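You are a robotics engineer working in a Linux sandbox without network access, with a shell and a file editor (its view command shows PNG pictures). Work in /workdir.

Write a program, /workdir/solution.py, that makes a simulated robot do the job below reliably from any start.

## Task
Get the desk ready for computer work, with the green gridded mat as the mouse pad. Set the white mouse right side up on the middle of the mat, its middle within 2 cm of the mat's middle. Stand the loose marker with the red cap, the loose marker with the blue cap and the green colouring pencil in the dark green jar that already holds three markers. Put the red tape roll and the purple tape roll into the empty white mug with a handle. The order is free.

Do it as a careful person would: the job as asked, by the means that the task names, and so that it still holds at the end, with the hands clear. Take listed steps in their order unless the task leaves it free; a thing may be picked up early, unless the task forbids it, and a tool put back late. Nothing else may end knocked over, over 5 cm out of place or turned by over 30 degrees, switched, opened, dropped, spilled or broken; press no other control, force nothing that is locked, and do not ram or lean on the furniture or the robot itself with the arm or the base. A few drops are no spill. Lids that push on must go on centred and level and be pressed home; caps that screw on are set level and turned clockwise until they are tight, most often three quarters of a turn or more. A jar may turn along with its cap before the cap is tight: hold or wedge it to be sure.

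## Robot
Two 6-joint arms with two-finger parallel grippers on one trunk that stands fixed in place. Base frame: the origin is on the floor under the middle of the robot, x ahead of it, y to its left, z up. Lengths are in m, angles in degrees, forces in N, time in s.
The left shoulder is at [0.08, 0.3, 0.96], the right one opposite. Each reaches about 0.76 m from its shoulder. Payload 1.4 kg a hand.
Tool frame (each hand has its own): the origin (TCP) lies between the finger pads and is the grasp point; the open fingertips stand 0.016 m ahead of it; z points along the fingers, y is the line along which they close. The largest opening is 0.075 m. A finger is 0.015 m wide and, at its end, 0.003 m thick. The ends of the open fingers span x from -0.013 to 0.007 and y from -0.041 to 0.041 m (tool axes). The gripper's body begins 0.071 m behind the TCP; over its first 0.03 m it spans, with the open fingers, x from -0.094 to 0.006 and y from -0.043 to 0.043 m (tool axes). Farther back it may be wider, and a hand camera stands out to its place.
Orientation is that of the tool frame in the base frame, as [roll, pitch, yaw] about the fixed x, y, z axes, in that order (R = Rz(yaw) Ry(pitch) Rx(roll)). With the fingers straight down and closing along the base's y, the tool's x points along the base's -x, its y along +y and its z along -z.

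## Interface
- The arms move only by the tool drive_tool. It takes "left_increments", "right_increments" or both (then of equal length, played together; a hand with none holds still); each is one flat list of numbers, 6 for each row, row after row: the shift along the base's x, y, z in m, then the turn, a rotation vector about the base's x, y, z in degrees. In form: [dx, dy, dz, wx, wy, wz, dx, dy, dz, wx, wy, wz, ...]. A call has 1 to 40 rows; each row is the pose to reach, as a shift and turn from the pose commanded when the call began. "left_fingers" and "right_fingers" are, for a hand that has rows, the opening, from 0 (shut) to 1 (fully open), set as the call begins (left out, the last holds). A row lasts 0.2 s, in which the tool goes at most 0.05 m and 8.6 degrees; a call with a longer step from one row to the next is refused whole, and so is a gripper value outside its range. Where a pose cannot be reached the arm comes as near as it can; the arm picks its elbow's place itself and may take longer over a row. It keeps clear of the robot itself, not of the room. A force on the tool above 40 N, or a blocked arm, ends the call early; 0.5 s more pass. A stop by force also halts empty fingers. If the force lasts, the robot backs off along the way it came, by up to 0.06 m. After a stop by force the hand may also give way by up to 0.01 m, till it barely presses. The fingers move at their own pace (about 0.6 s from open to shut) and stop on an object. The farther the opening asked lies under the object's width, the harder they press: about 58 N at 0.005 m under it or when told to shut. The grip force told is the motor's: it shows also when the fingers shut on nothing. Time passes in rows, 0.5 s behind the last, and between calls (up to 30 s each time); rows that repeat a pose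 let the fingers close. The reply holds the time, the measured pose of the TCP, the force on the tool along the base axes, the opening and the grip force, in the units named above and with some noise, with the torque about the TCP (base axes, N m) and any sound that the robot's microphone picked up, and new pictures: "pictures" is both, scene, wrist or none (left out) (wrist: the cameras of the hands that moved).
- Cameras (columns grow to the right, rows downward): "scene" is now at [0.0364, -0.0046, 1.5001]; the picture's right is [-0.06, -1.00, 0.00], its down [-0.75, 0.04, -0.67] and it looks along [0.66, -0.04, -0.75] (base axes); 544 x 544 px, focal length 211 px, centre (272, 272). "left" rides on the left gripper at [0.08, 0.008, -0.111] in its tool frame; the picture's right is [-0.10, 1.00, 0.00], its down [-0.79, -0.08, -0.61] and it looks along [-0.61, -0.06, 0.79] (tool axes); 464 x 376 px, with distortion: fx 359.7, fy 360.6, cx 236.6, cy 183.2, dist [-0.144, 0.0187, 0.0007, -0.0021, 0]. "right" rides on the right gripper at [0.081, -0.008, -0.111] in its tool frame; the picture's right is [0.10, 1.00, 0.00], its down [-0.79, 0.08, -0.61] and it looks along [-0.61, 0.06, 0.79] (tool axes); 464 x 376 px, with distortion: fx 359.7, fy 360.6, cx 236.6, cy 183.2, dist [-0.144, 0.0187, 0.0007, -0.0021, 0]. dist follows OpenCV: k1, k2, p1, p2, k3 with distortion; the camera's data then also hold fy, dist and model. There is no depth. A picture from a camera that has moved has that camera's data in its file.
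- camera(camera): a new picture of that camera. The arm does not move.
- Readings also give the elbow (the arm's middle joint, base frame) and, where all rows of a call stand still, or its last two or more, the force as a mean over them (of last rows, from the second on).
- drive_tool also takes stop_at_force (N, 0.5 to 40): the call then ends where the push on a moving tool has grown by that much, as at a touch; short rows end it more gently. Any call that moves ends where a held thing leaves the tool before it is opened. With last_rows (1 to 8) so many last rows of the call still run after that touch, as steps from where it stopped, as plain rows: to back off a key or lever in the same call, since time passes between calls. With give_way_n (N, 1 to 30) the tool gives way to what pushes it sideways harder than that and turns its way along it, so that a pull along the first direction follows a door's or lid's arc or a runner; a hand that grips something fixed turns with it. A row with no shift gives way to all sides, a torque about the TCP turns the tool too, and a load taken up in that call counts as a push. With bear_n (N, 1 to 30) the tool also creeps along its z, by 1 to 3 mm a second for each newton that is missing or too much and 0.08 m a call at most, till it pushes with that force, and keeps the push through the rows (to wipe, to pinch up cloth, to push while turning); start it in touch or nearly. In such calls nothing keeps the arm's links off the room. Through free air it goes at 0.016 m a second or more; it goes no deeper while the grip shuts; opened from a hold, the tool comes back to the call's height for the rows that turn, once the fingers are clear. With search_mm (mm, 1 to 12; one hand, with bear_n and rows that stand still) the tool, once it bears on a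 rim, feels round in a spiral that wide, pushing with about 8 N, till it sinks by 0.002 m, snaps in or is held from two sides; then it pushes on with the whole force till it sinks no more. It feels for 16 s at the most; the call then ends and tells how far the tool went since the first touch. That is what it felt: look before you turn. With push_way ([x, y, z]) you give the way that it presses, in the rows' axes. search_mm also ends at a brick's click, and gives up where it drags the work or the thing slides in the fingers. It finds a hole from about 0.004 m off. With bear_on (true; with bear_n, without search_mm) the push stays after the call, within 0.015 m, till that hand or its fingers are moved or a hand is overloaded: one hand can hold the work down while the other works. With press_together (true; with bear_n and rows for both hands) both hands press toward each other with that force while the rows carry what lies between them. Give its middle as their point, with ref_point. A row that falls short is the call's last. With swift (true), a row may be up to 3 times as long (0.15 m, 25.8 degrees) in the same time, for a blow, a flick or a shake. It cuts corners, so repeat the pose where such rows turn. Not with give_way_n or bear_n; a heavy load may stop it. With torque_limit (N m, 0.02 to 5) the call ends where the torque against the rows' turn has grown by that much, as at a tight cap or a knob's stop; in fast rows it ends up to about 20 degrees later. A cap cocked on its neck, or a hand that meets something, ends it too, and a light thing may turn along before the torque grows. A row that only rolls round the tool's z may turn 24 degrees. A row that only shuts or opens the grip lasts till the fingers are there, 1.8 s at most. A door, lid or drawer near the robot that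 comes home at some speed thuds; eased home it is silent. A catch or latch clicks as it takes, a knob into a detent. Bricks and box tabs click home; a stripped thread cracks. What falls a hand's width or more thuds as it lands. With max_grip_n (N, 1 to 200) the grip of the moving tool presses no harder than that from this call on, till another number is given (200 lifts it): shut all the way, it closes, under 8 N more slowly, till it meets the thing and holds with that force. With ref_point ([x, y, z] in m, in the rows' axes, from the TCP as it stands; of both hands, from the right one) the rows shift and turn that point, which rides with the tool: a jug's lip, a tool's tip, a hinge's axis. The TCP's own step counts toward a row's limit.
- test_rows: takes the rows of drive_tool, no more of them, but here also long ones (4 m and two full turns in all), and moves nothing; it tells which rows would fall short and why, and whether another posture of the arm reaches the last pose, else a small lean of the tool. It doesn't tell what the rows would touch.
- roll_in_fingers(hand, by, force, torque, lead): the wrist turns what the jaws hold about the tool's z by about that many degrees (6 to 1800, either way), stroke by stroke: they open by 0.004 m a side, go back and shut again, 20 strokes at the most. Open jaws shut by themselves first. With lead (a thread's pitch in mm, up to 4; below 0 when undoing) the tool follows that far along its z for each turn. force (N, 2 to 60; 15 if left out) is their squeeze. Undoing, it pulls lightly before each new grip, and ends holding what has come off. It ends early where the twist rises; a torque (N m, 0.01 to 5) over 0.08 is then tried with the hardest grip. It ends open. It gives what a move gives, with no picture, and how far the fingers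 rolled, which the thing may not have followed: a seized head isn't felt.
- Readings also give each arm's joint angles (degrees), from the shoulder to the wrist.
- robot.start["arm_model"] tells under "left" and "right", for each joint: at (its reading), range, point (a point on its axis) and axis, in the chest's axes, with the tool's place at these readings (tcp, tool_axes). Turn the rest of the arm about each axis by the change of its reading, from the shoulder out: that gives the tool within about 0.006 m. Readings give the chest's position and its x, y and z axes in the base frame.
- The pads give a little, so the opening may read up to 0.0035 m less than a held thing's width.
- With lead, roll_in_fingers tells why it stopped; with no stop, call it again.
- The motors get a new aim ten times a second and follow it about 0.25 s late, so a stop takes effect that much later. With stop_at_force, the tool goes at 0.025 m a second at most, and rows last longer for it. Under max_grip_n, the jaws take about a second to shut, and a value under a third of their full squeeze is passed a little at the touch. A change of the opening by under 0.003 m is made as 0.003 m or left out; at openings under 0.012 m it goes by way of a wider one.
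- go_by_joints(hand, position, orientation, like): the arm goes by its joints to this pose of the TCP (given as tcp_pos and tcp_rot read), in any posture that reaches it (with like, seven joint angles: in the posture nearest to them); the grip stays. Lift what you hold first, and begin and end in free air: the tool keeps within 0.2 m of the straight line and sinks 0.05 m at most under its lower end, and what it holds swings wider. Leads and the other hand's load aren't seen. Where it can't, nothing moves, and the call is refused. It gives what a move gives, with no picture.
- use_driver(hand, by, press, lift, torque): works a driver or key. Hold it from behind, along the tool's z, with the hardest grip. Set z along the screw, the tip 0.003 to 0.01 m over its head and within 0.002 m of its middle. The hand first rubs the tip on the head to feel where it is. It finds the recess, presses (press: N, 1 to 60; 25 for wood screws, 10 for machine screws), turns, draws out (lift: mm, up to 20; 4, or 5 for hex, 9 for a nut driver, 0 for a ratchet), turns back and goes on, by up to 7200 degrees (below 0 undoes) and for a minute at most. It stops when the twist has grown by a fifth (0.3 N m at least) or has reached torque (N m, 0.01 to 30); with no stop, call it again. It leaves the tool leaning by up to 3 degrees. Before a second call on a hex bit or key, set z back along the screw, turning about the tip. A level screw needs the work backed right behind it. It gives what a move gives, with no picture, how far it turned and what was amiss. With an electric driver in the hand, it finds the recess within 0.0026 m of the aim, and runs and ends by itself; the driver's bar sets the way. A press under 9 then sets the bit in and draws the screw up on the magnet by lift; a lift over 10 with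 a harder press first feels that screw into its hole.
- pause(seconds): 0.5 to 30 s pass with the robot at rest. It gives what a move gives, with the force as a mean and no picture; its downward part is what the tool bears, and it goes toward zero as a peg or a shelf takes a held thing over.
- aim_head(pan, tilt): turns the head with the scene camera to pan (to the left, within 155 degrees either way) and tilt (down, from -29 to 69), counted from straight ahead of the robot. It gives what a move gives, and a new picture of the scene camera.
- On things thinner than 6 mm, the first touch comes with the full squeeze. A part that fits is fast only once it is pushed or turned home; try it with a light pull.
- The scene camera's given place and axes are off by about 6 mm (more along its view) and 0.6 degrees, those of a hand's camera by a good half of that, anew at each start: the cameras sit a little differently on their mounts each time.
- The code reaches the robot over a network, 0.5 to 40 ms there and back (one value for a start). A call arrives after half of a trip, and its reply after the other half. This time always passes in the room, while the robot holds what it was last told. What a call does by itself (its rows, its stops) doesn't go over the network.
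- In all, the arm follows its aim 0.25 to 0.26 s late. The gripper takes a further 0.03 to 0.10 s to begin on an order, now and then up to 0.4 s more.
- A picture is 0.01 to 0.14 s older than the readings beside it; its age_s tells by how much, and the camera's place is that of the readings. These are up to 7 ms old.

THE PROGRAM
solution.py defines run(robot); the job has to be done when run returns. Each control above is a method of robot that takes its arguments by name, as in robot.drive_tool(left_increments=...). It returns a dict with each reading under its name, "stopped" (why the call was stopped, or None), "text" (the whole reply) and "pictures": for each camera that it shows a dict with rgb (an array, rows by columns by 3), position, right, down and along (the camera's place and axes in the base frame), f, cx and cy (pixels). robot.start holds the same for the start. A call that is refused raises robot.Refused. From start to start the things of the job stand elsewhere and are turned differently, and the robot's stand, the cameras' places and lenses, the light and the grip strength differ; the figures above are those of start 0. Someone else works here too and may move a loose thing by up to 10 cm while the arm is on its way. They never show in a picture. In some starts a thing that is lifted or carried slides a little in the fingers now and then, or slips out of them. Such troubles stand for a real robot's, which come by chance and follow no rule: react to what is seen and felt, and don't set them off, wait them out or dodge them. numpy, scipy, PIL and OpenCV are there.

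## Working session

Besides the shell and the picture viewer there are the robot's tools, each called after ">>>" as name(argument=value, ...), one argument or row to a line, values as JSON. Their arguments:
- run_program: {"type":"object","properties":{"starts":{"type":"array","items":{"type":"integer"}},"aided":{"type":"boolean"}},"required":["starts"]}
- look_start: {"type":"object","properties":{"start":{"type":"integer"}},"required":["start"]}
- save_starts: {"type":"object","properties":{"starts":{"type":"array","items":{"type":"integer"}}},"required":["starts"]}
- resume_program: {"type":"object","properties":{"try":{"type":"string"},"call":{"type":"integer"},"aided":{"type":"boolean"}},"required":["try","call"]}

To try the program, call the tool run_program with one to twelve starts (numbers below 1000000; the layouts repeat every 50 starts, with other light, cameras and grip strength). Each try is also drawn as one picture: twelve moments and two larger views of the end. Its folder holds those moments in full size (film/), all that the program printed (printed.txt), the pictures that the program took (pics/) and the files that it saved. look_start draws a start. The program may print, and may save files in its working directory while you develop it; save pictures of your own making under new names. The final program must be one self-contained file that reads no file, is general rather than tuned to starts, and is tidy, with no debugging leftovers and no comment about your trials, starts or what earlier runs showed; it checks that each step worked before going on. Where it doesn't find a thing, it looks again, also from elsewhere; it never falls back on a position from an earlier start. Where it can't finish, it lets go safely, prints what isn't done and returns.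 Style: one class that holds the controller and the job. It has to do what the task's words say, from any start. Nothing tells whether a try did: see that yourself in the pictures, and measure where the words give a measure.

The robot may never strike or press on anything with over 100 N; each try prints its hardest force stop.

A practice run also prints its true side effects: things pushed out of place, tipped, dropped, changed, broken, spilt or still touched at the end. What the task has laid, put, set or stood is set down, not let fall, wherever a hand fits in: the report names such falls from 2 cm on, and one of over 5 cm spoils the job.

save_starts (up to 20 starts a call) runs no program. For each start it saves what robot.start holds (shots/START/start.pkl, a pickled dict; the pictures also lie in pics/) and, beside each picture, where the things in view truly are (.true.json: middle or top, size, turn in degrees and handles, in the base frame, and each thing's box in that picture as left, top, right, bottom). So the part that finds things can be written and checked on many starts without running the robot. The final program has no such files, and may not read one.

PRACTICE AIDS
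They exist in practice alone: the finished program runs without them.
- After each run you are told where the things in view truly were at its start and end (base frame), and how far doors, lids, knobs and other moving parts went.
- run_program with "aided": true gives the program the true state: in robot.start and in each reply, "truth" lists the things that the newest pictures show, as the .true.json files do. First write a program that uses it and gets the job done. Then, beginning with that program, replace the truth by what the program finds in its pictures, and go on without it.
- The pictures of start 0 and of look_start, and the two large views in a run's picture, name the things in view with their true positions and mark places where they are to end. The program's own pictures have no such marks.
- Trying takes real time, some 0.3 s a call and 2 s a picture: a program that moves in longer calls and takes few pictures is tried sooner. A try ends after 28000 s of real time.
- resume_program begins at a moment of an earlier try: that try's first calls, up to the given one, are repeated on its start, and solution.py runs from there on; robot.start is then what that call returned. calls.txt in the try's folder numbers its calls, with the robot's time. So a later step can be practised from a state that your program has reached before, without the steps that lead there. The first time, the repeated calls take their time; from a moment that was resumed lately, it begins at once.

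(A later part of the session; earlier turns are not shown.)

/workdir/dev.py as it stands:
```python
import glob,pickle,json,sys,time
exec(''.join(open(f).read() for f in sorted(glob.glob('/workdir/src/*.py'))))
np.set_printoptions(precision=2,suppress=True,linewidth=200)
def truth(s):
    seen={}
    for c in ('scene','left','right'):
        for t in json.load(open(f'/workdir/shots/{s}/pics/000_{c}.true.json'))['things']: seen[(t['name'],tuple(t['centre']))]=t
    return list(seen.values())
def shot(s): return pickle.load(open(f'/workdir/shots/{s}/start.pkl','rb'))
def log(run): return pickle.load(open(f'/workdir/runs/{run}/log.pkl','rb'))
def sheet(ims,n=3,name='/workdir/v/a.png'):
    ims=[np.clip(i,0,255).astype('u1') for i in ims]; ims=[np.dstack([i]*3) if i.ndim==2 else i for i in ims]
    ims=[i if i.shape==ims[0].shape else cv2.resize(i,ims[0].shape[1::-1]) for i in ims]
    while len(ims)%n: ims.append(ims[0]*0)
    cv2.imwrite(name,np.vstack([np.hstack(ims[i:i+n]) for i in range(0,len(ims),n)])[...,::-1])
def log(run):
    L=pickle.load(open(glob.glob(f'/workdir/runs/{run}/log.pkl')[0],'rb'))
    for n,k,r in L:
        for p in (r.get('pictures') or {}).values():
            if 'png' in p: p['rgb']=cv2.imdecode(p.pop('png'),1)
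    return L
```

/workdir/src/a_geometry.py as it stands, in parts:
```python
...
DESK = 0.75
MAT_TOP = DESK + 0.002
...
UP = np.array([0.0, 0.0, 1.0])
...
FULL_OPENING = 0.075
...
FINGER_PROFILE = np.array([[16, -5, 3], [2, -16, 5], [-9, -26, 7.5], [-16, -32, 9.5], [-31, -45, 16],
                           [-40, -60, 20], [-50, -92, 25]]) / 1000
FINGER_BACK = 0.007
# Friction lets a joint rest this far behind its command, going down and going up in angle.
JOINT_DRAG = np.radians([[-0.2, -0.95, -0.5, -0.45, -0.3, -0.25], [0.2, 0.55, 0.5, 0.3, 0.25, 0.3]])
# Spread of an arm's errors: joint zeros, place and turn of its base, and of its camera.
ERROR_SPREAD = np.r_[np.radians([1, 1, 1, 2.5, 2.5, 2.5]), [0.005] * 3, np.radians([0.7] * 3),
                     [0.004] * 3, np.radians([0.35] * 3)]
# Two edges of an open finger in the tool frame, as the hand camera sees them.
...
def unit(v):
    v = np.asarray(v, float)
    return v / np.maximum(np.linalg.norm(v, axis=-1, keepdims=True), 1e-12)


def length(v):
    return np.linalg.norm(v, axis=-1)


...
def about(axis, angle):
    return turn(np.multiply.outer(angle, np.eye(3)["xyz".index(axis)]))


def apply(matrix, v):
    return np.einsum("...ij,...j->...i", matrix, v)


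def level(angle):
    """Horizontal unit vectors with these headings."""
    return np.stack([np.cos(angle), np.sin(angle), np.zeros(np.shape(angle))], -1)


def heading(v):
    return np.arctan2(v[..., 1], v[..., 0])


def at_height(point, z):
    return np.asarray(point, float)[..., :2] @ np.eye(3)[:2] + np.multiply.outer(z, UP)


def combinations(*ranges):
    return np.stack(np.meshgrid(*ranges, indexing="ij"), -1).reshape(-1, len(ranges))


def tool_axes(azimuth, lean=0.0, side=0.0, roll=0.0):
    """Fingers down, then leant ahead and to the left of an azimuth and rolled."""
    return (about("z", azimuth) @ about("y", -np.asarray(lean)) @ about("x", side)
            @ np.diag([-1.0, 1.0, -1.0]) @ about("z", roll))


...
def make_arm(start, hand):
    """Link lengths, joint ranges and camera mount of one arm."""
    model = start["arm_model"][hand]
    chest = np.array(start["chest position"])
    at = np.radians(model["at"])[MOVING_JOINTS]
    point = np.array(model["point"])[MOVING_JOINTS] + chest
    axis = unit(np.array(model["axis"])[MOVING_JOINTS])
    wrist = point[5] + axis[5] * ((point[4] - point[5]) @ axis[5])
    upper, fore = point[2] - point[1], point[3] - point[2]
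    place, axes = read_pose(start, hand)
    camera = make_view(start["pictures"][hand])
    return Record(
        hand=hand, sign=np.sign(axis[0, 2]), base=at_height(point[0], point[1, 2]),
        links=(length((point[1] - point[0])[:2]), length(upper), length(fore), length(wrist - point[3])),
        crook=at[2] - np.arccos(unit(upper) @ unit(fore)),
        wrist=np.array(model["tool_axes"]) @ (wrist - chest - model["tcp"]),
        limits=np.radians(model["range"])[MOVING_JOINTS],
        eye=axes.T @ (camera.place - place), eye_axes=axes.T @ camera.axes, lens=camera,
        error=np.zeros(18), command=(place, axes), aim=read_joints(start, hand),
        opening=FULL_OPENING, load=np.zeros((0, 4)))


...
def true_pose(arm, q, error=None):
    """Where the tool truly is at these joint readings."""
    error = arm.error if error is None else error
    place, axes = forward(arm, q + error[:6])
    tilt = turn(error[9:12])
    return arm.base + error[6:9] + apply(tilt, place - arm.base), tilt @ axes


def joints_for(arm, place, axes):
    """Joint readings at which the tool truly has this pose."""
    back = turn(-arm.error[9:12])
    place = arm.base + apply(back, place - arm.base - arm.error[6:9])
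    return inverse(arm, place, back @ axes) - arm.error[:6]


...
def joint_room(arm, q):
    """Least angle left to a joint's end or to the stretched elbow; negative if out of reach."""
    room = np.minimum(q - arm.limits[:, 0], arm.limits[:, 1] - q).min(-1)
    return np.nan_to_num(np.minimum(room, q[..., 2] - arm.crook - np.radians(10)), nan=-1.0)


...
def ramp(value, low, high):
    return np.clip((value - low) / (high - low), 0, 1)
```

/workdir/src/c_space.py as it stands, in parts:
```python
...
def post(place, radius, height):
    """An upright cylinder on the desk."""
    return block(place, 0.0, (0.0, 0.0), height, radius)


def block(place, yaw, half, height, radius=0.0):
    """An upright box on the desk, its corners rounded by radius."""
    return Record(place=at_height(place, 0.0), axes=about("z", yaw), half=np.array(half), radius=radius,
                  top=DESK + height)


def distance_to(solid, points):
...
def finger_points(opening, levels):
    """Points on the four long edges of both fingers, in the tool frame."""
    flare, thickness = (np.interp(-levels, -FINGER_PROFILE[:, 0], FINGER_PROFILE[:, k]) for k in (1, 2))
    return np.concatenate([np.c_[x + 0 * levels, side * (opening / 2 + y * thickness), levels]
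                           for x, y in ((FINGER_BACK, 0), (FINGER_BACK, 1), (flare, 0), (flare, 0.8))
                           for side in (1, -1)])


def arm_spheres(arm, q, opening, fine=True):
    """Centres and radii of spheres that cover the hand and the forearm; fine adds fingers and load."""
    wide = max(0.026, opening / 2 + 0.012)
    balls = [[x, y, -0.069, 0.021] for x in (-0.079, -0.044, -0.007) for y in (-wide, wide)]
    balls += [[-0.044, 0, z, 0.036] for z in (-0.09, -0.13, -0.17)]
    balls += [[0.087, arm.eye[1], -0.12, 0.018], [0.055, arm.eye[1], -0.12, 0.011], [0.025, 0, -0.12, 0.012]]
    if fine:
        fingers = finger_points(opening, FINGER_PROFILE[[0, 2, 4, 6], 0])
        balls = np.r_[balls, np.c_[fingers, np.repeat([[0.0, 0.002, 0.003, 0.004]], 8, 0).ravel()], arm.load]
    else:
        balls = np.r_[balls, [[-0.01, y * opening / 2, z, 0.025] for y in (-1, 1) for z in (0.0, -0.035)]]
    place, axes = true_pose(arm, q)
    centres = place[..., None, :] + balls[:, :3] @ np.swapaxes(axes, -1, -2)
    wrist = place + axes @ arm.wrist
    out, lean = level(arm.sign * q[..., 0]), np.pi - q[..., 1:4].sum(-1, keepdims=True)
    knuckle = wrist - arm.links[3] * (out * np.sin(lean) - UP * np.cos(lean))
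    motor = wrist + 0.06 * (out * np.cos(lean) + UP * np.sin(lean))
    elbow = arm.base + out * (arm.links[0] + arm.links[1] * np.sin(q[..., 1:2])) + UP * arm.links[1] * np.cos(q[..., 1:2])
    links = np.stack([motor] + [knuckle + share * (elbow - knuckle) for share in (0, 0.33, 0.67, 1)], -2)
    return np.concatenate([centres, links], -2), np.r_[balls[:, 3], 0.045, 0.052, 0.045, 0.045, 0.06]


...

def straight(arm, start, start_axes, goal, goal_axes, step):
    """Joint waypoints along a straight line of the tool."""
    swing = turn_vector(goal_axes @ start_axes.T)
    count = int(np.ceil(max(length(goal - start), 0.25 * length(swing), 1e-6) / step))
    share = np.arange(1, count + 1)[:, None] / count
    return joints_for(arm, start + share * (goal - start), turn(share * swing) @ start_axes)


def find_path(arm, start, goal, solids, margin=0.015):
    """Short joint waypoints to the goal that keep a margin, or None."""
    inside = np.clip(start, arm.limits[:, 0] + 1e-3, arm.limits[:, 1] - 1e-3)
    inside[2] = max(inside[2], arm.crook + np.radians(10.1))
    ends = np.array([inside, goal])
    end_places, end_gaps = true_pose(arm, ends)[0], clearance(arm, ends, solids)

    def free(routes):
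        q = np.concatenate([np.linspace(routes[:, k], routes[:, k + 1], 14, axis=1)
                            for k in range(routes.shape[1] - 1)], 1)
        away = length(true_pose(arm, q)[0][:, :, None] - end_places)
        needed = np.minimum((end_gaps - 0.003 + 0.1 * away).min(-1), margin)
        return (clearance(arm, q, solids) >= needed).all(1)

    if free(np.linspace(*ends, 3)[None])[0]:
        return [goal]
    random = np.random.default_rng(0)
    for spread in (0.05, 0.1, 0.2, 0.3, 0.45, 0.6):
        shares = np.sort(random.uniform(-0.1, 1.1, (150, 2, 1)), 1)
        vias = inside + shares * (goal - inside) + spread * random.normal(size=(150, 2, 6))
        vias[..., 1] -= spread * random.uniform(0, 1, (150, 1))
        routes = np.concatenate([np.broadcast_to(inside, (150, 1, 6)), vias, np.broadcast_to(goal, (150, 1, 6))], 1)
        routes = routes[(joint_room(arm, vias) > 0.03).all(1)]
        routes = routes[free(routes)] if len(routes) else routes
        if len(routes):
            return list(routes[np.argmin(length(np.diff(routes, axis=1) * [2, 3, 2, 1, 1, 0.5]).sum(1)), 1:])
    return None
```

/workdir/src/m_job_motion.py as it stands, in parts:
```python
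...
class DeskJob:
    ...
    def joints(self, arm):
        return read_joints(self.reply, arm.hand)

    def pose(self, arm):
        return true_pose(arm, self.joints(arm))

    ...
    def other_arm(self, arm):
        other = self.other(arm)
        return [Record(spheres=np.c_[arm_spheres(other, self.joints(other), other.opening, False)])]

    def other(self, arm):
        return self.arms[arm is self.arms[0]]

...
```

View /workdir/v/a.png

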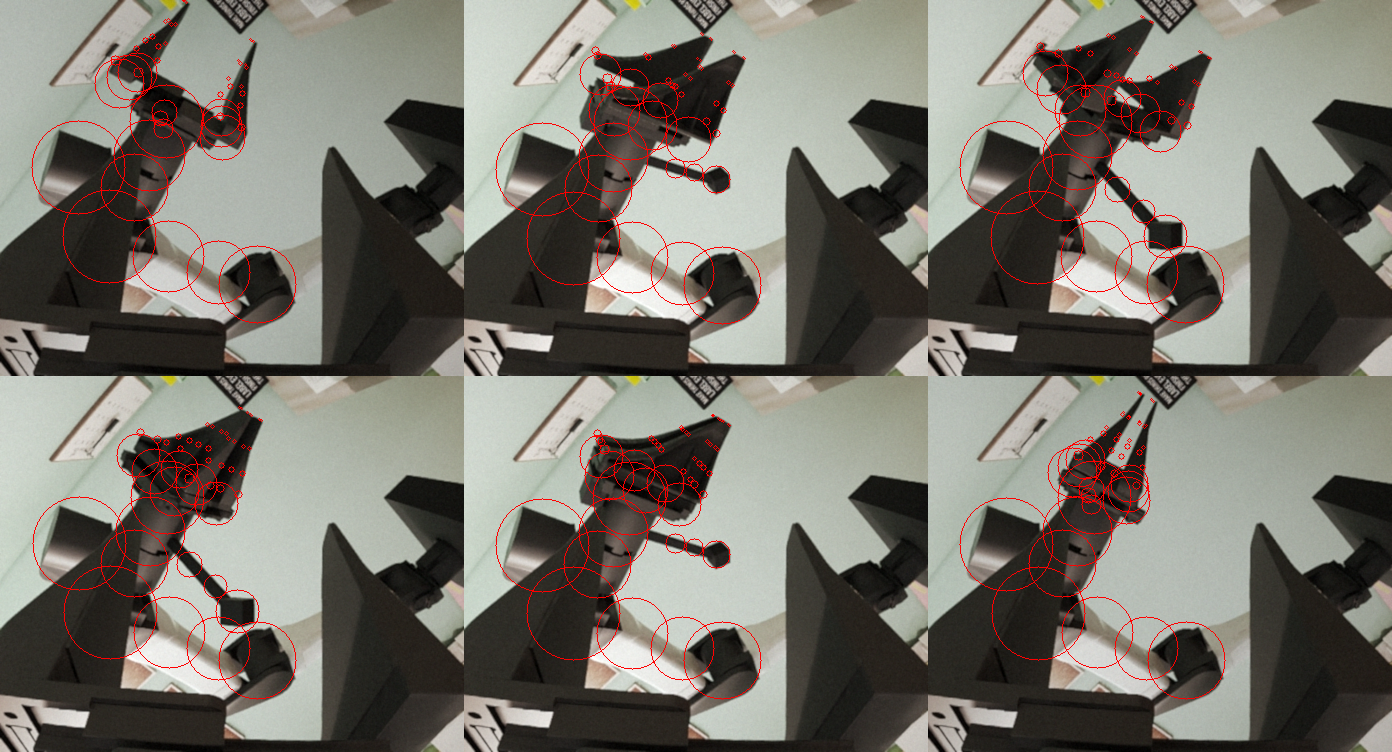

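```bash
cd /workdir && python3 - <<'E'
import re
s=open('src/c_space.py').read()
a=s.index('def arm_spheres'); b=s.index('def straight')
s=s[:a]+'''def arm_spheres(arm, q, opening, load):
    """Centres and radii of spheres that cover forearm and hand, and after those the fingers and a load."""
    wide = max(0.026, opening / 2 + 0.012)
    balls = [[x, y, -0.069, 0.021] for x in (-0.079, -0.044, -0.007) for y in (-wide, wide)]
    balls += [[-0.044, 0, z, 0.036] for z in (-0.09, -0.13, -0.17)]
    balls += [[0.087, arm.eye[1], -0.12, 0.018], [0.055, arm.eye[1], -0.12, 0.011], [0.025, 0, -0.12, 0.012]]
    fingers = finger_points(opening, FINGER_PROFILE[[0, 2, 4, 6], 0])
    balls = np.r_[balls, np.c_[fingers, np.tile([0.0, 0.002, 0.003, 0.004], 8)], load]
    place, axes = true_pose(arm, q)
    centres = place[..., None, :] + balls[:, :3] @ np.swapaxes(axes, -1, -2)
    wrist = place + axes @ arm.wrist
    out, lift, lean = level(arm.sign * q[..., 0]), q[..., 1:2], np.pi - q[..., 1:4].sum(-1, keepdims=True)
    knuckle = wrist - arm.links[3] * (out * np.sin(lean) - UP * np.cos(lean))
    motor = wrist + 0.06 * (out * np.cos(lean) + UP * np.sin(lean))
    elbow = arm.base + out * (arm.links[0] + arm.links[1] * np.sin(lift)) + UP * arm.links[1] * np.cos(lift)
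    links = np.stack([motor] + [knuckle + share * (elbow - knuckle) for share in (0, 0.33, 0.67, 1)], -2)
    return np.concatenate([links, centres], -2), np.r_[0.045, 0.052, 0.045, 0.045, 0.06, balls[:, 3]]


def clearance(arm, q, solids, opening, load, touching=False):
    """Least gap from the arm and its load to the solids and the desk, which fingers and load may be touching."""
    reachable = joint_room(arm, q) > 0
    centres, radii = arm_spheres(arm, q[reachable], opening, load)
    gaps = centres[..., 2] - DESK
    gaps[..., BODY_SPHERES:] += touching
    for solid in solids:
        gaps = np.minimum(gaps, distance_to(solid, centres))
    result = np.full(reachable.shape, -1.0)
    result[reachable] = (gaps - radii).min(-1)
    return result


def stroke_costs(arm, places, axes, solids, opening, load):
    """Joints along strokes (tool places, one orientation each) and how cramped each stroke is."""
    q = joints_for(arm, places, np.broadcast_to(axes[:, None], places.shape + (3,)))
    room = joint_room(arm, q).min(1)
    gap = np.full(len(q), -1.0)
    gap[room > 0.025] = clearance(arm, q[room > 0.025], solids, opening, load, True).min(1)
    cost = 3 * ramp(room, 0.2, 0.025) ** 2 + 6 * ramp(gap, 0.018, 0.0) ** 2 + 2000 * np.maximum(-gap, 0)
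    return q, np.where(gap > -0.004, cost, np.inf)


'''+s[b:]
s=s.replace("end_places, end_gaps = true_pose(arm, ends)[0], clearance(arm, ends, solids)","end_places, end_gaps = true_pose(arm, ends)[0], clearance(arm, ends, solids, arm.opening, arm.load)")
s=s.replace("return (clearance(arm, q, solids) >= needed).all(1)","return (clearance(arm, q, solids, arm.opening, arm.load) >= needed).all(1)")
open('src/c_space.py','w').write(s)
s=open('src/a_geometry.py').read()
s=s.replace("FINGER_BACK = 0.007\n","""FINGER_BACK = 0.007
FINGER_TIP = np.array([0.001, 0.0, 0.016])
FINGER_WAY = np.array([0.326, 0.0, 0.945])
BODY_SPHERES = 17
NO_LOAD = np.zeros((0, 4))
""").replace("load=np.zeros((0, 4))","load=NO_LOAD")
open('src/a_geometry.py','w').write(s)
s=open('src/m_job_motion.py').read()
s=s.replace("        return [Record(spheres=np.c_[arm_spheres(other, self.joints(other), other.opening, False)])]","""        centres, radii = arm_spheres(other, self.joints(other), other.opening, other.load)
        keep = (radii > 0.015) | (radii == 0) | (np.arange(len(radii)) >= len(radii) - len(other.load))
        return [Record(spheres=np.c_[centres, np.maximum(radii, 0.015) + 0.015][keep])]""")
open('src/m_job_motion.py','w').write(s)
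E
cat > src/d_grasps.py <<'E'
# ---------------------------------------------------------------- things and how to hold them

def pen_shape(kind, long, radius):
    half = long / 2 - radius
    return Record(kind=kind, half=np.array([half, 0.0]), radius=radius, height=2 * radius,
                  balls=np.array([[x, 0, 0, radius] for x in np.linspace(-half, half, 9)]))


MARKER = pen_shape("pen", 0.14, 0.0065)
PENCIL = pen_shape("pen", 0.158, 0.0035)
ROLL = Record(kind="roll", half=np.zeros(2), radius=0.023, height=0.015, hole=0.014,
              balls=np.c_[0.0165 * level(np.arange(8) * np.pi / 4), np.full(8, 0.0075)])
MOUSE = Record(kind="mouse", half=np.array([0.0185, 0.0]), radius=0.029, height=0.033,
               balls=np.array([[x, y, 0, 0.0165] for x, y in ((0.031, 0), (-0.031, 0), (0, 0.0125), (0, -0.0125))]))
MUG = Record(kind="mug", half=np.zeros(2), radius=0.04, height=0.095, inner=0.036, floor=0.006)
JAR = Record(kind="jar", half=np.zeros(2), radius=0.036, height=0.1, inner=0.033, floor=0.005)


def solid_of(thing):
    shape = thing.shape
    return block(thing.place, heading(thing.axes[:, 0]), shape.half, thing.place[2] - DESK + shape.height / 2,
                 shape.radius)


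def load_of(shape, place, axes):
    """Spheres that cover a thing with this pose."""
    return np.c_[place + shape.balls[:, :3] @ axes.T, shape.balls[:, 3]]


def biting(points, axes, tip_height):
    """Tool places that put the fingers' middle line through points, their lowest corner at a height."""
    rise = axes[:, 2]
    corner = np.abs(rise[:, 0]) * 0.006
    back = (tip_height + corner - points[:, 2]) / (rise @ FINGER_WAY)
    return points - apply(axes, FINGER_TIP - back[:, None] * FINGER_WAY)


def pen_grasps(shape, near_end):
    """Grasps across a pen, with its longer part toward the tool's x."""
    insets = (0.016, 0.026) if near_end else (0.03, 0.05, 0.07)
    end, inset, lean, side = combinations((0, np.pi), insets, np.radians(np.arange(-25, 26, 5)),
                                          np.radians(np.arange(-12, 13, 3))).T
    axes = tool_axes(end, 0.0, side) @ about("y", -lean)
    points = level(end) * (shape.half[0] + shape.radius - inset)[:, None]
    opening = 2 * shape.radius + 0.013
    cost = (side * 0.033 / shape.radius) ** 2 * 4 + ((lean - 0.12) / 0.35) ** 2 + 20 * np.abs(inset - insets[0])
    tips = -shape.radius + np.abs(np.sin(side)) * opening / 4
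    return biting(points, axes, tips), axes, cost, opening


def roll_grasps(shape, _):
    """Grasps on the wall of a roll, one finger in its hole."""
    azimuth, lean, wall = combinations(np.radians(np.arange(0, 360, 10)), np.radians(np.arange(0, 56, 5)), (1, -1)).T
    axes = tool_axes(azimuth, lean)
    points = axes[:, :, 1] * (0.0165 * wall)[:, None] + shape.height / 2 * UP
    return biting(points, axes, 0.003 - shape.height / 2), axes, ((lean - 0.33) / 0.3) ** 2, 0.028


def mouse_grasps(shape, _):
    """Grasps across the middle of the mouse."""
    azimuth, lean, side = combinations((0, np.pi), np.radians(np.arange(-10, 51, 5)), np.radians([-6, -3, 0, 3, 6])).T
    axes = tool_axes(azimuth, 0.0, side) @ about("y", lean)
    points = np.tile([0.0, 0.0, -0.006], (len(axes), 1))
    tips = 0.002 - shape.height / 2 + np.abs(np.sin(side)) * FULL_OPENING / 2
    return biting(points, axes, tips), axes, ((lean - 0.25) / 0.4) ** 2 + (side / 0.07) ** 2, FULL_OPENING


def approach(places, axes):
    """Strokes that come to these tool poses from behind and, at last, from above."""
    above = places + 0.025 * UP
    return np.stack([above + 0.035 * unit(UP - 2 * axes[:, :, 2]), above, places], 1)


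def grasps_of(arm, thing, solids, near_end=True):
    """The grasps that an arm can make on a thing, easiest first; poses are in the thing's own axes."""
    family = {"pen": pen_grasps, "roll": roll_grasps, "mouse": mouse_grasps}[thing.shape.kind]
    places, axes, cost, opening = family(thing.shape, near_end)
    strokes = approach(thing.place + places @ thing.axes.T, thing.axes @ axes)
    q, cramp = stroke_costs(arm, strokes, thing.axes @ axes, solids, opening, NO_LOAD)
    cost = cost + cramp
    return [Record(arm=arm, place=places[k], axes=axes[k], opening=opening, hover=q[k, 0], cost=cost[k])
            for k in np.argsort(cost) if np.isfinite(cost[k])]


def hold_of(shape, grasp):
    """Pose of a thing in the tool frame once it is held by this grasp."""
    return Record(shape=shape, place=-grasp.place @ grasp.axes, axes=grasp.axes.T, opening=grasp.opening)


def best_stroke(q, places, axes, cost):
    k = np.argmin(cost)
    return Record(hover=q[k, 0], places=places[k], axes=axes[k], cost=cost[k]) if np.isfinite(cost[k]) else None


def lay_stroke(arm, hold, spots, yaws, cost, solids):
    """Best way to lay the held thing down on one of these spots, turned by the yaw that goes with it."""
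    axes = about("z", yaws) @ hold.axes.T
    places = approach(spots + hold.shape.height / 2 * UP - axes @ hold.place, axes)
    q, cramp = stroke_costs(arm, places, axes, solids, hold.opening, load_of(hold.shape, hold.place, hold.axes))
    return best_stroke(q, places, axes, cost + cramp)


def mug_stroke(arm, hold, mug, floor, solids):
    """Best way to reach down into the mug with a held roll, as near to the floor as the fingers fit."""
    rim = 0.023 * level(np.arange(16) * np.pi / 8)
    roll = hold.place + np.r_[rim + 0.0075 * UP, rim - 0.0075 * UP] @ hold.axes.T
    points = np.r_[roll, finger_points(0.017, np.arange(0.016, -0.051, -0.003))]
    lean, side = combinations(np.radians(np.arange(0, 51, 5)), np.radians(np.arange(-25, 26, 5))).T
    turned = points @ tool_axes(0.0, lean, side).transpose(0, 2, 1)
    lowest = turned[..., 2].min(1)
    depth, middle = np.zeros(len(lean)), np.zeros((len(lean), 3))
    for trial in np.arange(0.03, DESK + MUG.height - floor, 0.002):
        inside = (turned[..., 2] < (lowest + trial)[:, None])[..., None]
        centre = at_height((np.where(inside, turned, 1).min(1) + np.where(inside, turned, -1).max(1)) / 2, 0.0)
        for share in 0.3 / np.arange(2, 14):
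            away = np.where(inside, at_height(turned, 0.0) - centre[:, None], 0)
            centre += share * 0.3 * away[np.arange(len(lean)), np.argmax(length(away), 1)]
        fits = length(away).max(1) < MUG.inner - 0.002
        depth[fits], middle[fits] = trial, centre[fits]
    fall = DESK + MUG.height - floor - depth + apply(tool_axes(0.0, lean, side), hold.place)[:, 2] - lowest - 0.0075

    k, azimuth = combinations(np.flatnonzero(depth), heading(mug.place - arm.base) + np.radians(np.arange(-90, 91, 15))).T
    k = k.astype(int)
    axes = tool_axes(azimuth, lean[k], side[k])
    entry = at_height(mug.place, DESK + MUG.height - lowest[k]) - apply(about("z", azimuth), middle[k])
    places = np.stack([entry + 0.018 * UP, entry - depth[k, None] * UP], 1)
    q, cramp = stroke_costs(arm, places, axes, solids, 0.017, NO_LOAD)
    return best_stroke(q, places, axes, 250 * fall[k] + cramp)


def pen_ends(hold):
    """The tip of a held pen that goes down, and the way to it, in the tool frame."""
    way = hold.axes[:, 0] * np.sign(hold.axes[0, 0])
    return hold.place + way * (hold.shape.half[0] + hold.shape.radius), way


def jar_stroke(arm, hold, jar, solids):
    """Best way to bring a held pen over the jar's rim from the side and to lower it inside the wall."""
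    foot, way = pen_ends(hold)
    swing, slant = combinations(np.radians(np.arange(-45, 46, 7.5)), np.radians([0, 3, 6])).T
    azimuth = heading(jar.place - arm.base) + swing
    axes = tool_axes(azimuth, np.arctan2(way[0], way[2]) + slant)
    out, slope = -level(azimuth), -axes @ way
    entry = at_height(jar.place, DESK + JAR.height + 0.012) + out * (JAR.inner - hold.shape.radius - 0.006)
    feet = np.stack([entry + 0.03 * out, entry, entry - slope * (JAR.height + 0.012 - JAR.floor)], 1)
    places = feet - (axes @ foot)[:, None]
    q, cramp = stroke_costs(arm, places, axes, solids, 2 * hold.shape.radius + 0.006, NO_LOAD)
    return best_stroke(q, places, axes, cramp + (swing / 0.6) ** 2 + (slant / 0.1) ** 2)


E
cat > tworld.py <<'E'
def true_things(T):
    """things and furniture from truth lists (dev only)"""
    out={}; jar=[t for t in T if t['name']=='marker jar']
    def mk(name,shape,t,off=0.,yaw0=0.):
        R=about('z',np.radians(t.get('yaw',0))+yaw0)
        out[name]=Record(name=name,shape=shape,place=np.array(t['centre'])+R[:,0]*off,axes=R,tilt=t.get('tilt'))
    nm=nr=0
    for t in T:
        n=t['name']
        if n=='wireless mouse': mk('mouse',MOUSE,t,0,np.pi/2)
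        if n=='marker jar': mk('jar',JAR,t)
        if n=='blank mug': mk('mug',MUG,t)
        if n=='colouring pencil': mk('pencil',PENCIL,t)
        if n=='paint marker' and t['centre'][2]<.8: mk('m%d'%nm,MARKER,t); nm+=1
        if n=='washi tape roll': mk('r%d'%nr,ROLL,t); nr+=1
    return out
def true_furniture(key,yaw=0.):
    R=about('z',yaw); o=np.array([key[0],key[1],0])-R@[.437,.34,0]
    def b(x0,x1,y0,y1,h): return block(o+R@[(x0+x1)/2,(y0+y1)/2,0],yaw,((x1-x0)/2,(y1-y0)/2),h)
    return [b(.3,.75,-.75,-.315,.17),b(.75,1.,-1,1,1.),b(.52,.713,.312,.6,.155),b(.38,.5,.30,.7,.016),post(o+R@[.66,-.045,0],.042,.085)]
def vessel_solids(th):
    m=th['mug']; return [solid_of(m),block(m.place+m.axes[:,0]*.055,heading(m.axes[:,0]),(.016,0),.085,.007)],[solid_of(th['jar']),post(th['jar'].place,.024,.146)]
E
cat > t1.py <<'E'
from dev import *
exec(open('tworld.py').read())
import sys
for s in range(36):
    st=shot(s); arms=[make_arm(st,h) for h in('left','right')]; T=truth(s); th=true_things(T)
    key=[t for t in T if t['name']=='keyboard enter key']
    if not key or len(th)<8: print(s,'missing',list(th)); continue
    F=true_furniture(key[0]['centre'],np.radians(45) if s==9 else 0); MS,JS=vessel_solids(th); o=[]; t0=time.time()
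    mat=[t for t in T if t['name']=='craft mat'][0]
    for n,t in th.items():
        if n in('mug','jar'): continue
        S=F+[solid_of(u) for m,u in th.items() if m not in(n,'mug','jar')]
        r=[]
        for a in arms:
            G=grasps_of(a,t,S+MS+JS); best=None; seen=set()
            for g in G:
                h=hold_of(t.shape,g); k=tuple(np.round(np.r_[h.place*1000,h.axes[:,2]*20]))
                if k in seen: continue
                seen.add(k)
                if len(seen)>8: break
                if t.shape is ROLL: p=mug_stroke(a,h,th['mug'],DESK+.008,F+JS)
                elif t.shape is MOUSE: p=lay_stroke(a,h,np.tile(at_height(mat['centre'],MAT_TOP),(2,1)),np.array([0,np.pi])+(.78 if s==9 else 0),0,F+MS+JS)
                else: p=jar_stroke(a,h,th['jar'],F+MS+JS[:1])
                if p and (best is None or g.cost+p.cost<sum(best)): best=(g.cost,p.cost)
            r.append(f'{best[0]:.0f}+{best[1]:.0f}' if best else (f'{G[0].cost:.0f}+X' if G else '-'))
        o.append(n[:2]+' '+'|'.join(r))
    print(s,'  '.join(sorted(o)),f'{time.time()-t0:.0f}s',flush=True)
E
python3 t1.py; python3 -c "
from dev import *
for s in (0,10,16): print([t for t in truth(s) if t['name']=='blank mug'])"
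```

```text
0 m0 1+X|0+0  m1 4+X|1+0  mo 0+0|-  pe -|1+0  r0 0+12|0+8  r1 1+12|- 13s
1 m0 3+0|0+0  m1 -|0+0  mo 2+1|-  pe -|1+X  r0 1+X|1+8  r1 0+X|- 13s
2 m0 4+X|0+0  m1 -|1+0  mo 0+X|-  pe -|1+X  r0 0+14|0+7  r1 0+14|- 14s
3 m0 1+X|0+0  m1 -|0+0  mo 0+0|-  pe -|1+X  r0 0+11|0+7  r1 0+11|4+7 19s
4 m0 1+0|1+X  m1 -|1+0  mo 1+0|-  pe -|1+X  r0 0+X|0+7  r1 0+X|5+7 18s
5 m0 0+X|0+X  m1 4+X|0+X  mo 0+0|-  pe -|1+X  r0 0+12|0+8  r1 0+12|- 14s
6 m0 0+9|0+0  m1 -|1+0  mo 0+0|-  pe -|3+6  r0 0+12|0+8  r1 0+12|- 14s
7 m0 -|0+0  m1 -|0+0  mo 1+0|-  pe -|0+0  r0 0+14|0+7  r1 0+13|4+7 17s
8 m0 -|0+0  m1 5+X|0+0  mo 4+0|-  pe 5+0|0+0  r0 0+12|0+8  r1 1+12|- 14s
9 m0 0+X|0+X  m1 1+X|3+X  mo 17+0|-  pe 2+X|-  r0 0+7|0+16  r1 1+7|- 15s
10 m0 4+X|0+0  m1 -|0+1  mo 1+0|-  pe -|0+0  r0 0+17|0+7  r1 0+16|- 13s
11 m0 -|0+0  m1 -|0+0  mo 0+X|-  pe -|1+X  r0 0+X|0+9  r1 0+X|- 13s
12 m0 1+X|0+X  m1 -|8+X  mo 0+0|-  pe 29+X|0+1  r0 0+12|0+8  r1 0+12|- 13s
13 m0 1+X|0+0  m1 -|0+0  mo 3+0|-  pe -|9+6  r0 0+14|0+7  r1 0+13|- 13s
14 m0 1+X|0+0  m1 -|0+0  mo 2+0|-  pe -|1+X  r0 0+14|0+7  r1 0+14|17+7 15s
15 m0 4+X|0+0  m1 -|2+1  mo 2+0|-  pe -|0+0  r0 0+X|0+9  r1 0+X|- 14s
16 m0 -|0+1  m1 6+X|0+0  mo 0+0|-  pe -|1+0  r0 0+14|0+7  r1 0+15|- 14s
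17 m0 -|0+0  m1 -|0+1  mo 0+X|-  pe -|1+X  r0 0+X|0+7  r1 1+X|- 15s
18 m0 5+X|0+0  m1 -|0+0  mo 4+X|-  pe -|1+X  r0 0+X|0+8  r1 16+X|- 10s
19 m0 4+X|0+0  m1 -|0+0  mo 0+X|-  pe -|1+X  r0 0+X|0+9  r1 1+X|- 13s
20 m0 1+X|0+0  m1 -|0+0  mo 6+0|-  pe -|3+6  r0 0+12|0+8  r1 2+11|- 13s
21 m0 6+X|0+0  m1 -|0+0  mo 1+0|-  pe -|29+6  r0 0+14|0+7  r1 2+13|- 13s
22 m0 8+X|0+0  m1 -|0+0  mo 1+0|-  pe -|26+0  r0 0+14|0+7  r1 2+13|- 13s
23 m0 6+X|0+0  m1 -|0+1  mo -|-  pe -|2+X  r0 0+X|0+9  r1 4+X|- 12s
24 m0 0+X|0+0  m1 -|0+0  mo 0+0|2+X  pe -|1+X  r0 0+11|0+7  r1 0+11|2+7 18s
25 m0 -|0+0  m1 -|0+0  mo 1+0|-  pe -|3+0  r0 0+X|0+7  r1 0+X|- 13s
26 m0 -|0+0  m1 -|0+0  mo 1+X|-  pe -|0+0  r0 0+X|0+8  r1 4+X|- 10s
27 m0 1+X|0+0  m1 -|0+0  mo 0+X|-  pe -|1+X  r0 0+14|0+7  r1 0+14|- 15s
28 m0 -|0+0  m1 -|0+0  mo 1+1|-  pe -|1+X  r0 0+X|0+7  r1 2+X|- 14s
29 m0 4+X|0+0  m1 -|0+0  mo 1+0|-  pe -|3+6  r0 0+14|0+9  r1 0+14|- 13s
30 m0 -|0+1  m1 -|0+0  mo 1+X|-  pe -|4+0  r0 0+X|0+7  r1 2+X|- 14s
31 m0 6+X|0+0  m1 0+X|0+0  mo 0+0|-  pe -|0+0  r0 0+14|0+9  r1 0+14|- 13s
32 m0 9+X|0+0  m1 -|0+0  mo 0+X|-  pe -|1+X  r0 0+14|0+7  r1 0+14|4+7 17s
33 m0 3+0|0+1  m1 -|0+1  mo 0+X|-  pe -|1+X  r0 0+14|0+7  r1 0+13|- 13s
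34 m0 -|0+0  m1 -|1+0  mo 0+X|-  pe -|3+6  r0 0+X|0+8  r1 0+X|- 13s
35 m0 -|0+0  m1 -|0+0  mo 0+X|-  pe -|1+X  r0 0+14|0+7  r1 0+14|2+7 18s
[{'name': 'blank mug', 'centre': [0.56, -0.081, 0.797], 'size': [0.117, 0.08, 0.095], 'yaw': 90.0, 'tilt': 0, 'foot_top_z': [0.75, 0.845], 'handles': [[0.56, -0.03, 0.804]], 'box': [297, 214, 333, 343]}]
[{'name': 'blank mug', 'centre': [0.56, -0.176, 0.797], 'size': [0.117, 0.08, 0.095], 'yaw': -91.0, 'tilt': 0, 'foot_top_z': [0.75, 0.845], 'handles': [[0.559, -0.227, 0.804]], 'box': [272, 266, 319, 334]}]
[{'name': 'blank mug', 'centre': [0.553, -0.157, 0.797], 'size': [0.117, 0.08, 0.095], 'yaw': -77.0, 'tilt': 0, 'foot_top_z': [0.75, 0.845], 'handles': [[0.565, -0.207, 0.804]], 'box': [307, 293, 333, 355]}]
```

```bash
cd /workdir && python3 - <<'E'
s=open('src/d_grasps.py').read()
s=s.replace('''axes = tool_axes(end, 0.0, side) @ about("y", -lean)''','''axes = tool_axes(end, 0.0, side) @ about("y", lean)''')
s=s.replace('''axes = tool_axes(azimuth, 0.0, side) @ about("y", lean)''','''axes = tool_axes(azimuth, 0.0, side) @ about("y", -lean)''')
open('src/d_grasps.py','w').write(s)
E
sed -i 's/if len(seen)>8: break/if len(seen)>(2 if t.shape is ROLL else 40): break/' t1.py; python3 t1.py
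```

```text
0 m0 3+X|0+0  m1 5+X|1+0  mo 0+0|-  pe -|1+0  r0 0+12|0+8  r1 1+12|- 5s
1 m0 2+0|0+0  m1 -|0+0  mo 0+0|-  pe -|5+0  r0 1+X|1+8  r1 0+X|- 4s
2 m0 5+X|0+0  m1 -|0+0  mo 0+0|2+0  pe -|2+0  r0 0+14|0+7  r1 0+14|- 4s
3 m0 3+0|0+0  m1 -|0+0  mo 0+0|2+0  pe -|1+0  r0 0+11|0+7  r1 0+11|4+7 6s
4 m0 0+0|3+5  m1 -|0+0  mo 0+0|1+0  pe -|2+0  r0 0+X|0+7  r1 0+X|5+7 6s
5 m0 3+5|1+X  m1 5+X|0+X  mo 0+0|-  pe -|3+X  r0 0+12|0+8  r1 0+12|- 4s
6 m0 1+1|0+0  m1 -|0+0  mo 0+0|-  pe -|4+0  r0 0+12|0+8  r1 0+12|- 4s
7 m0 -|0+0  m1 -|0+0  mo 0+0|1+0  pe -|0+0  r0 0+14|0+7  r1 0+14|4+7 6s
8 m0 -|0+0  m1 7+X|0+0  mo 0+0|-  pe 3+0|0+0  r0 0+12|0+8  r1 1+12|- 4s
9 m0 0+1|0+X  m1 2+X|4+X  mo 8+0|-  pe 4+X|-  r0 0+7|0+16  r1 1+7|- 4s
10 m0 5+X|0+0  m1 -|0+0  mo 0+0|-  pe -|0+0  r0 0+17|0+7  r1 0+17|- 4s
11 m0 -|0+0  m1 -|0+0  mo 0+0|4+0  pe -|5+0  r0 0+X|0+9  r1 0+X|- 4s
12 m0 2+X|0+X  m1 -|10+X  mo 0+0|-  pe 31+X|1+1  r0 0+12|0+8  r1 0+12|- 4s
13 m0 3+X|0+0  m1 -|0+0  mo 0+0|-  pe -|10+6  r0 0+14|0+7  r1 0+14|- 4s
14 m0 3+X|0+0  m1 -|0+0  mo 1+0|-  pe -|2+0  r0 0+14|0+7  r1 0+14|17+7 6s
15 m0 5+X|0+0  m1 -|1+0  mo 0+0|-  pe -|0+0  r0 0+X|0+9  r1 0+X|- 4s
16 m0 -|1+0  m1 8+X|0+0  mo 0+0|2+0  pe -|0+0  r0 0+15|0+8  r1 0+15|- 4s
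17 m0 -|0+0  m1 -|1+0  mo 0+0|0+0  pe -|1+0  r0 0+X|0+7  r1 1+X|- 4s
18 m0 7+X|0+0  m1 -|0+0  mo 1+0|8+0  pe -|2+0  r0 0+X|0+8  r1 16+X|- 4s
19 m0 5+X|0+0  m1 -|0+0  mo 0+0|-  pe -|5+0  r0 0+X|0+9  r1 1+X|- 4s
20 m0 3+X|0+0  m1 -|0+0  mo 3+0|-  pe -|4+0  r0 0+12|0+8  r1 2+11|- 4s
21 m0 8+X|0+0  m1 -|0+0  mo 0+0|-  pe -|30+6  r0 0+14|0+7  r1 1+14|- 3s
22 m0 10+X|0+0  m1 -|0+0  mo 0+0|5+0  pe -|25+0  r0 0+14|0+7  r1 2+13|- 4s
23 m0 7+X|0+0  m1 -|0+0  mo 1+0|-  pe -|4+X  r0 0+X|0+9  r1 4+X|- 4s
24 m0 1+X|0+0  m1 -|0+0  mo 0+0|1+0  pe -|1+0  r0 0+11|0+7  r1 0+11|2+7 6s
25 m0 -|0+0  m1 -|0+0  mo 0+0|2+0  pe -|1+0  r0 0+X|0+7  r1 0+X|- 4s
26 m0 -|0+0  m1 -|0+0  mo 0+0|3+0  pe -|0+0  r0 0+X|0+8  r1 4+X|- 4s
27 m0 2+X|0+0  m1 -|0+0  mo 0+0|2+0  pe -|2+0  r0 0+14|0+7  r1 0+14|- 5s
28 m0 -|0+0  m1 -|0+0  mo 0+0|1+0  pe -|1+0  r0 0+X|0+7  r1 2+X|- 5s
29 m0 5+X|0+0  m1 -|0+0  mo 0+0|-  pe -|8+0  r0 0+14|0+10  r1 0+14|- 4s
30 m0 -|1+0  m1 -|0+0  mo 0+0|1+0  pe -|3+0  r0 0+X|0+7  r1 2+X|- 4s
31 m0 7+X|0+0  m1 5+5|0+0  mo 0+0|-  pe -|0+0  r0 0+14|0+10  r1 0+14|- 4s
32 m0 10+X|0+0  m1 -|0+0  mo 0+0|4+0  pe -|2+0  r0 0+14|0+7  r1 0+14|4+7 5s
33 m0 3+0|1+0  m1 -|1+0  mo 0+0|2+0  pe -|2+0  r0 0+14|0+7  r1 0+14|- 5s
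34 m0 -|0+0  m1 -|1+0  mo 0+0|1+0  pe -|2+0  r0 0+X|0+8  r1 0+X|- 4s
35 m0 -|0+0  m1 -|0+0  mo 0+0|2+0  pe -|2+0  r0 0+14|0+7  r1 0+14|2+7 6s
```

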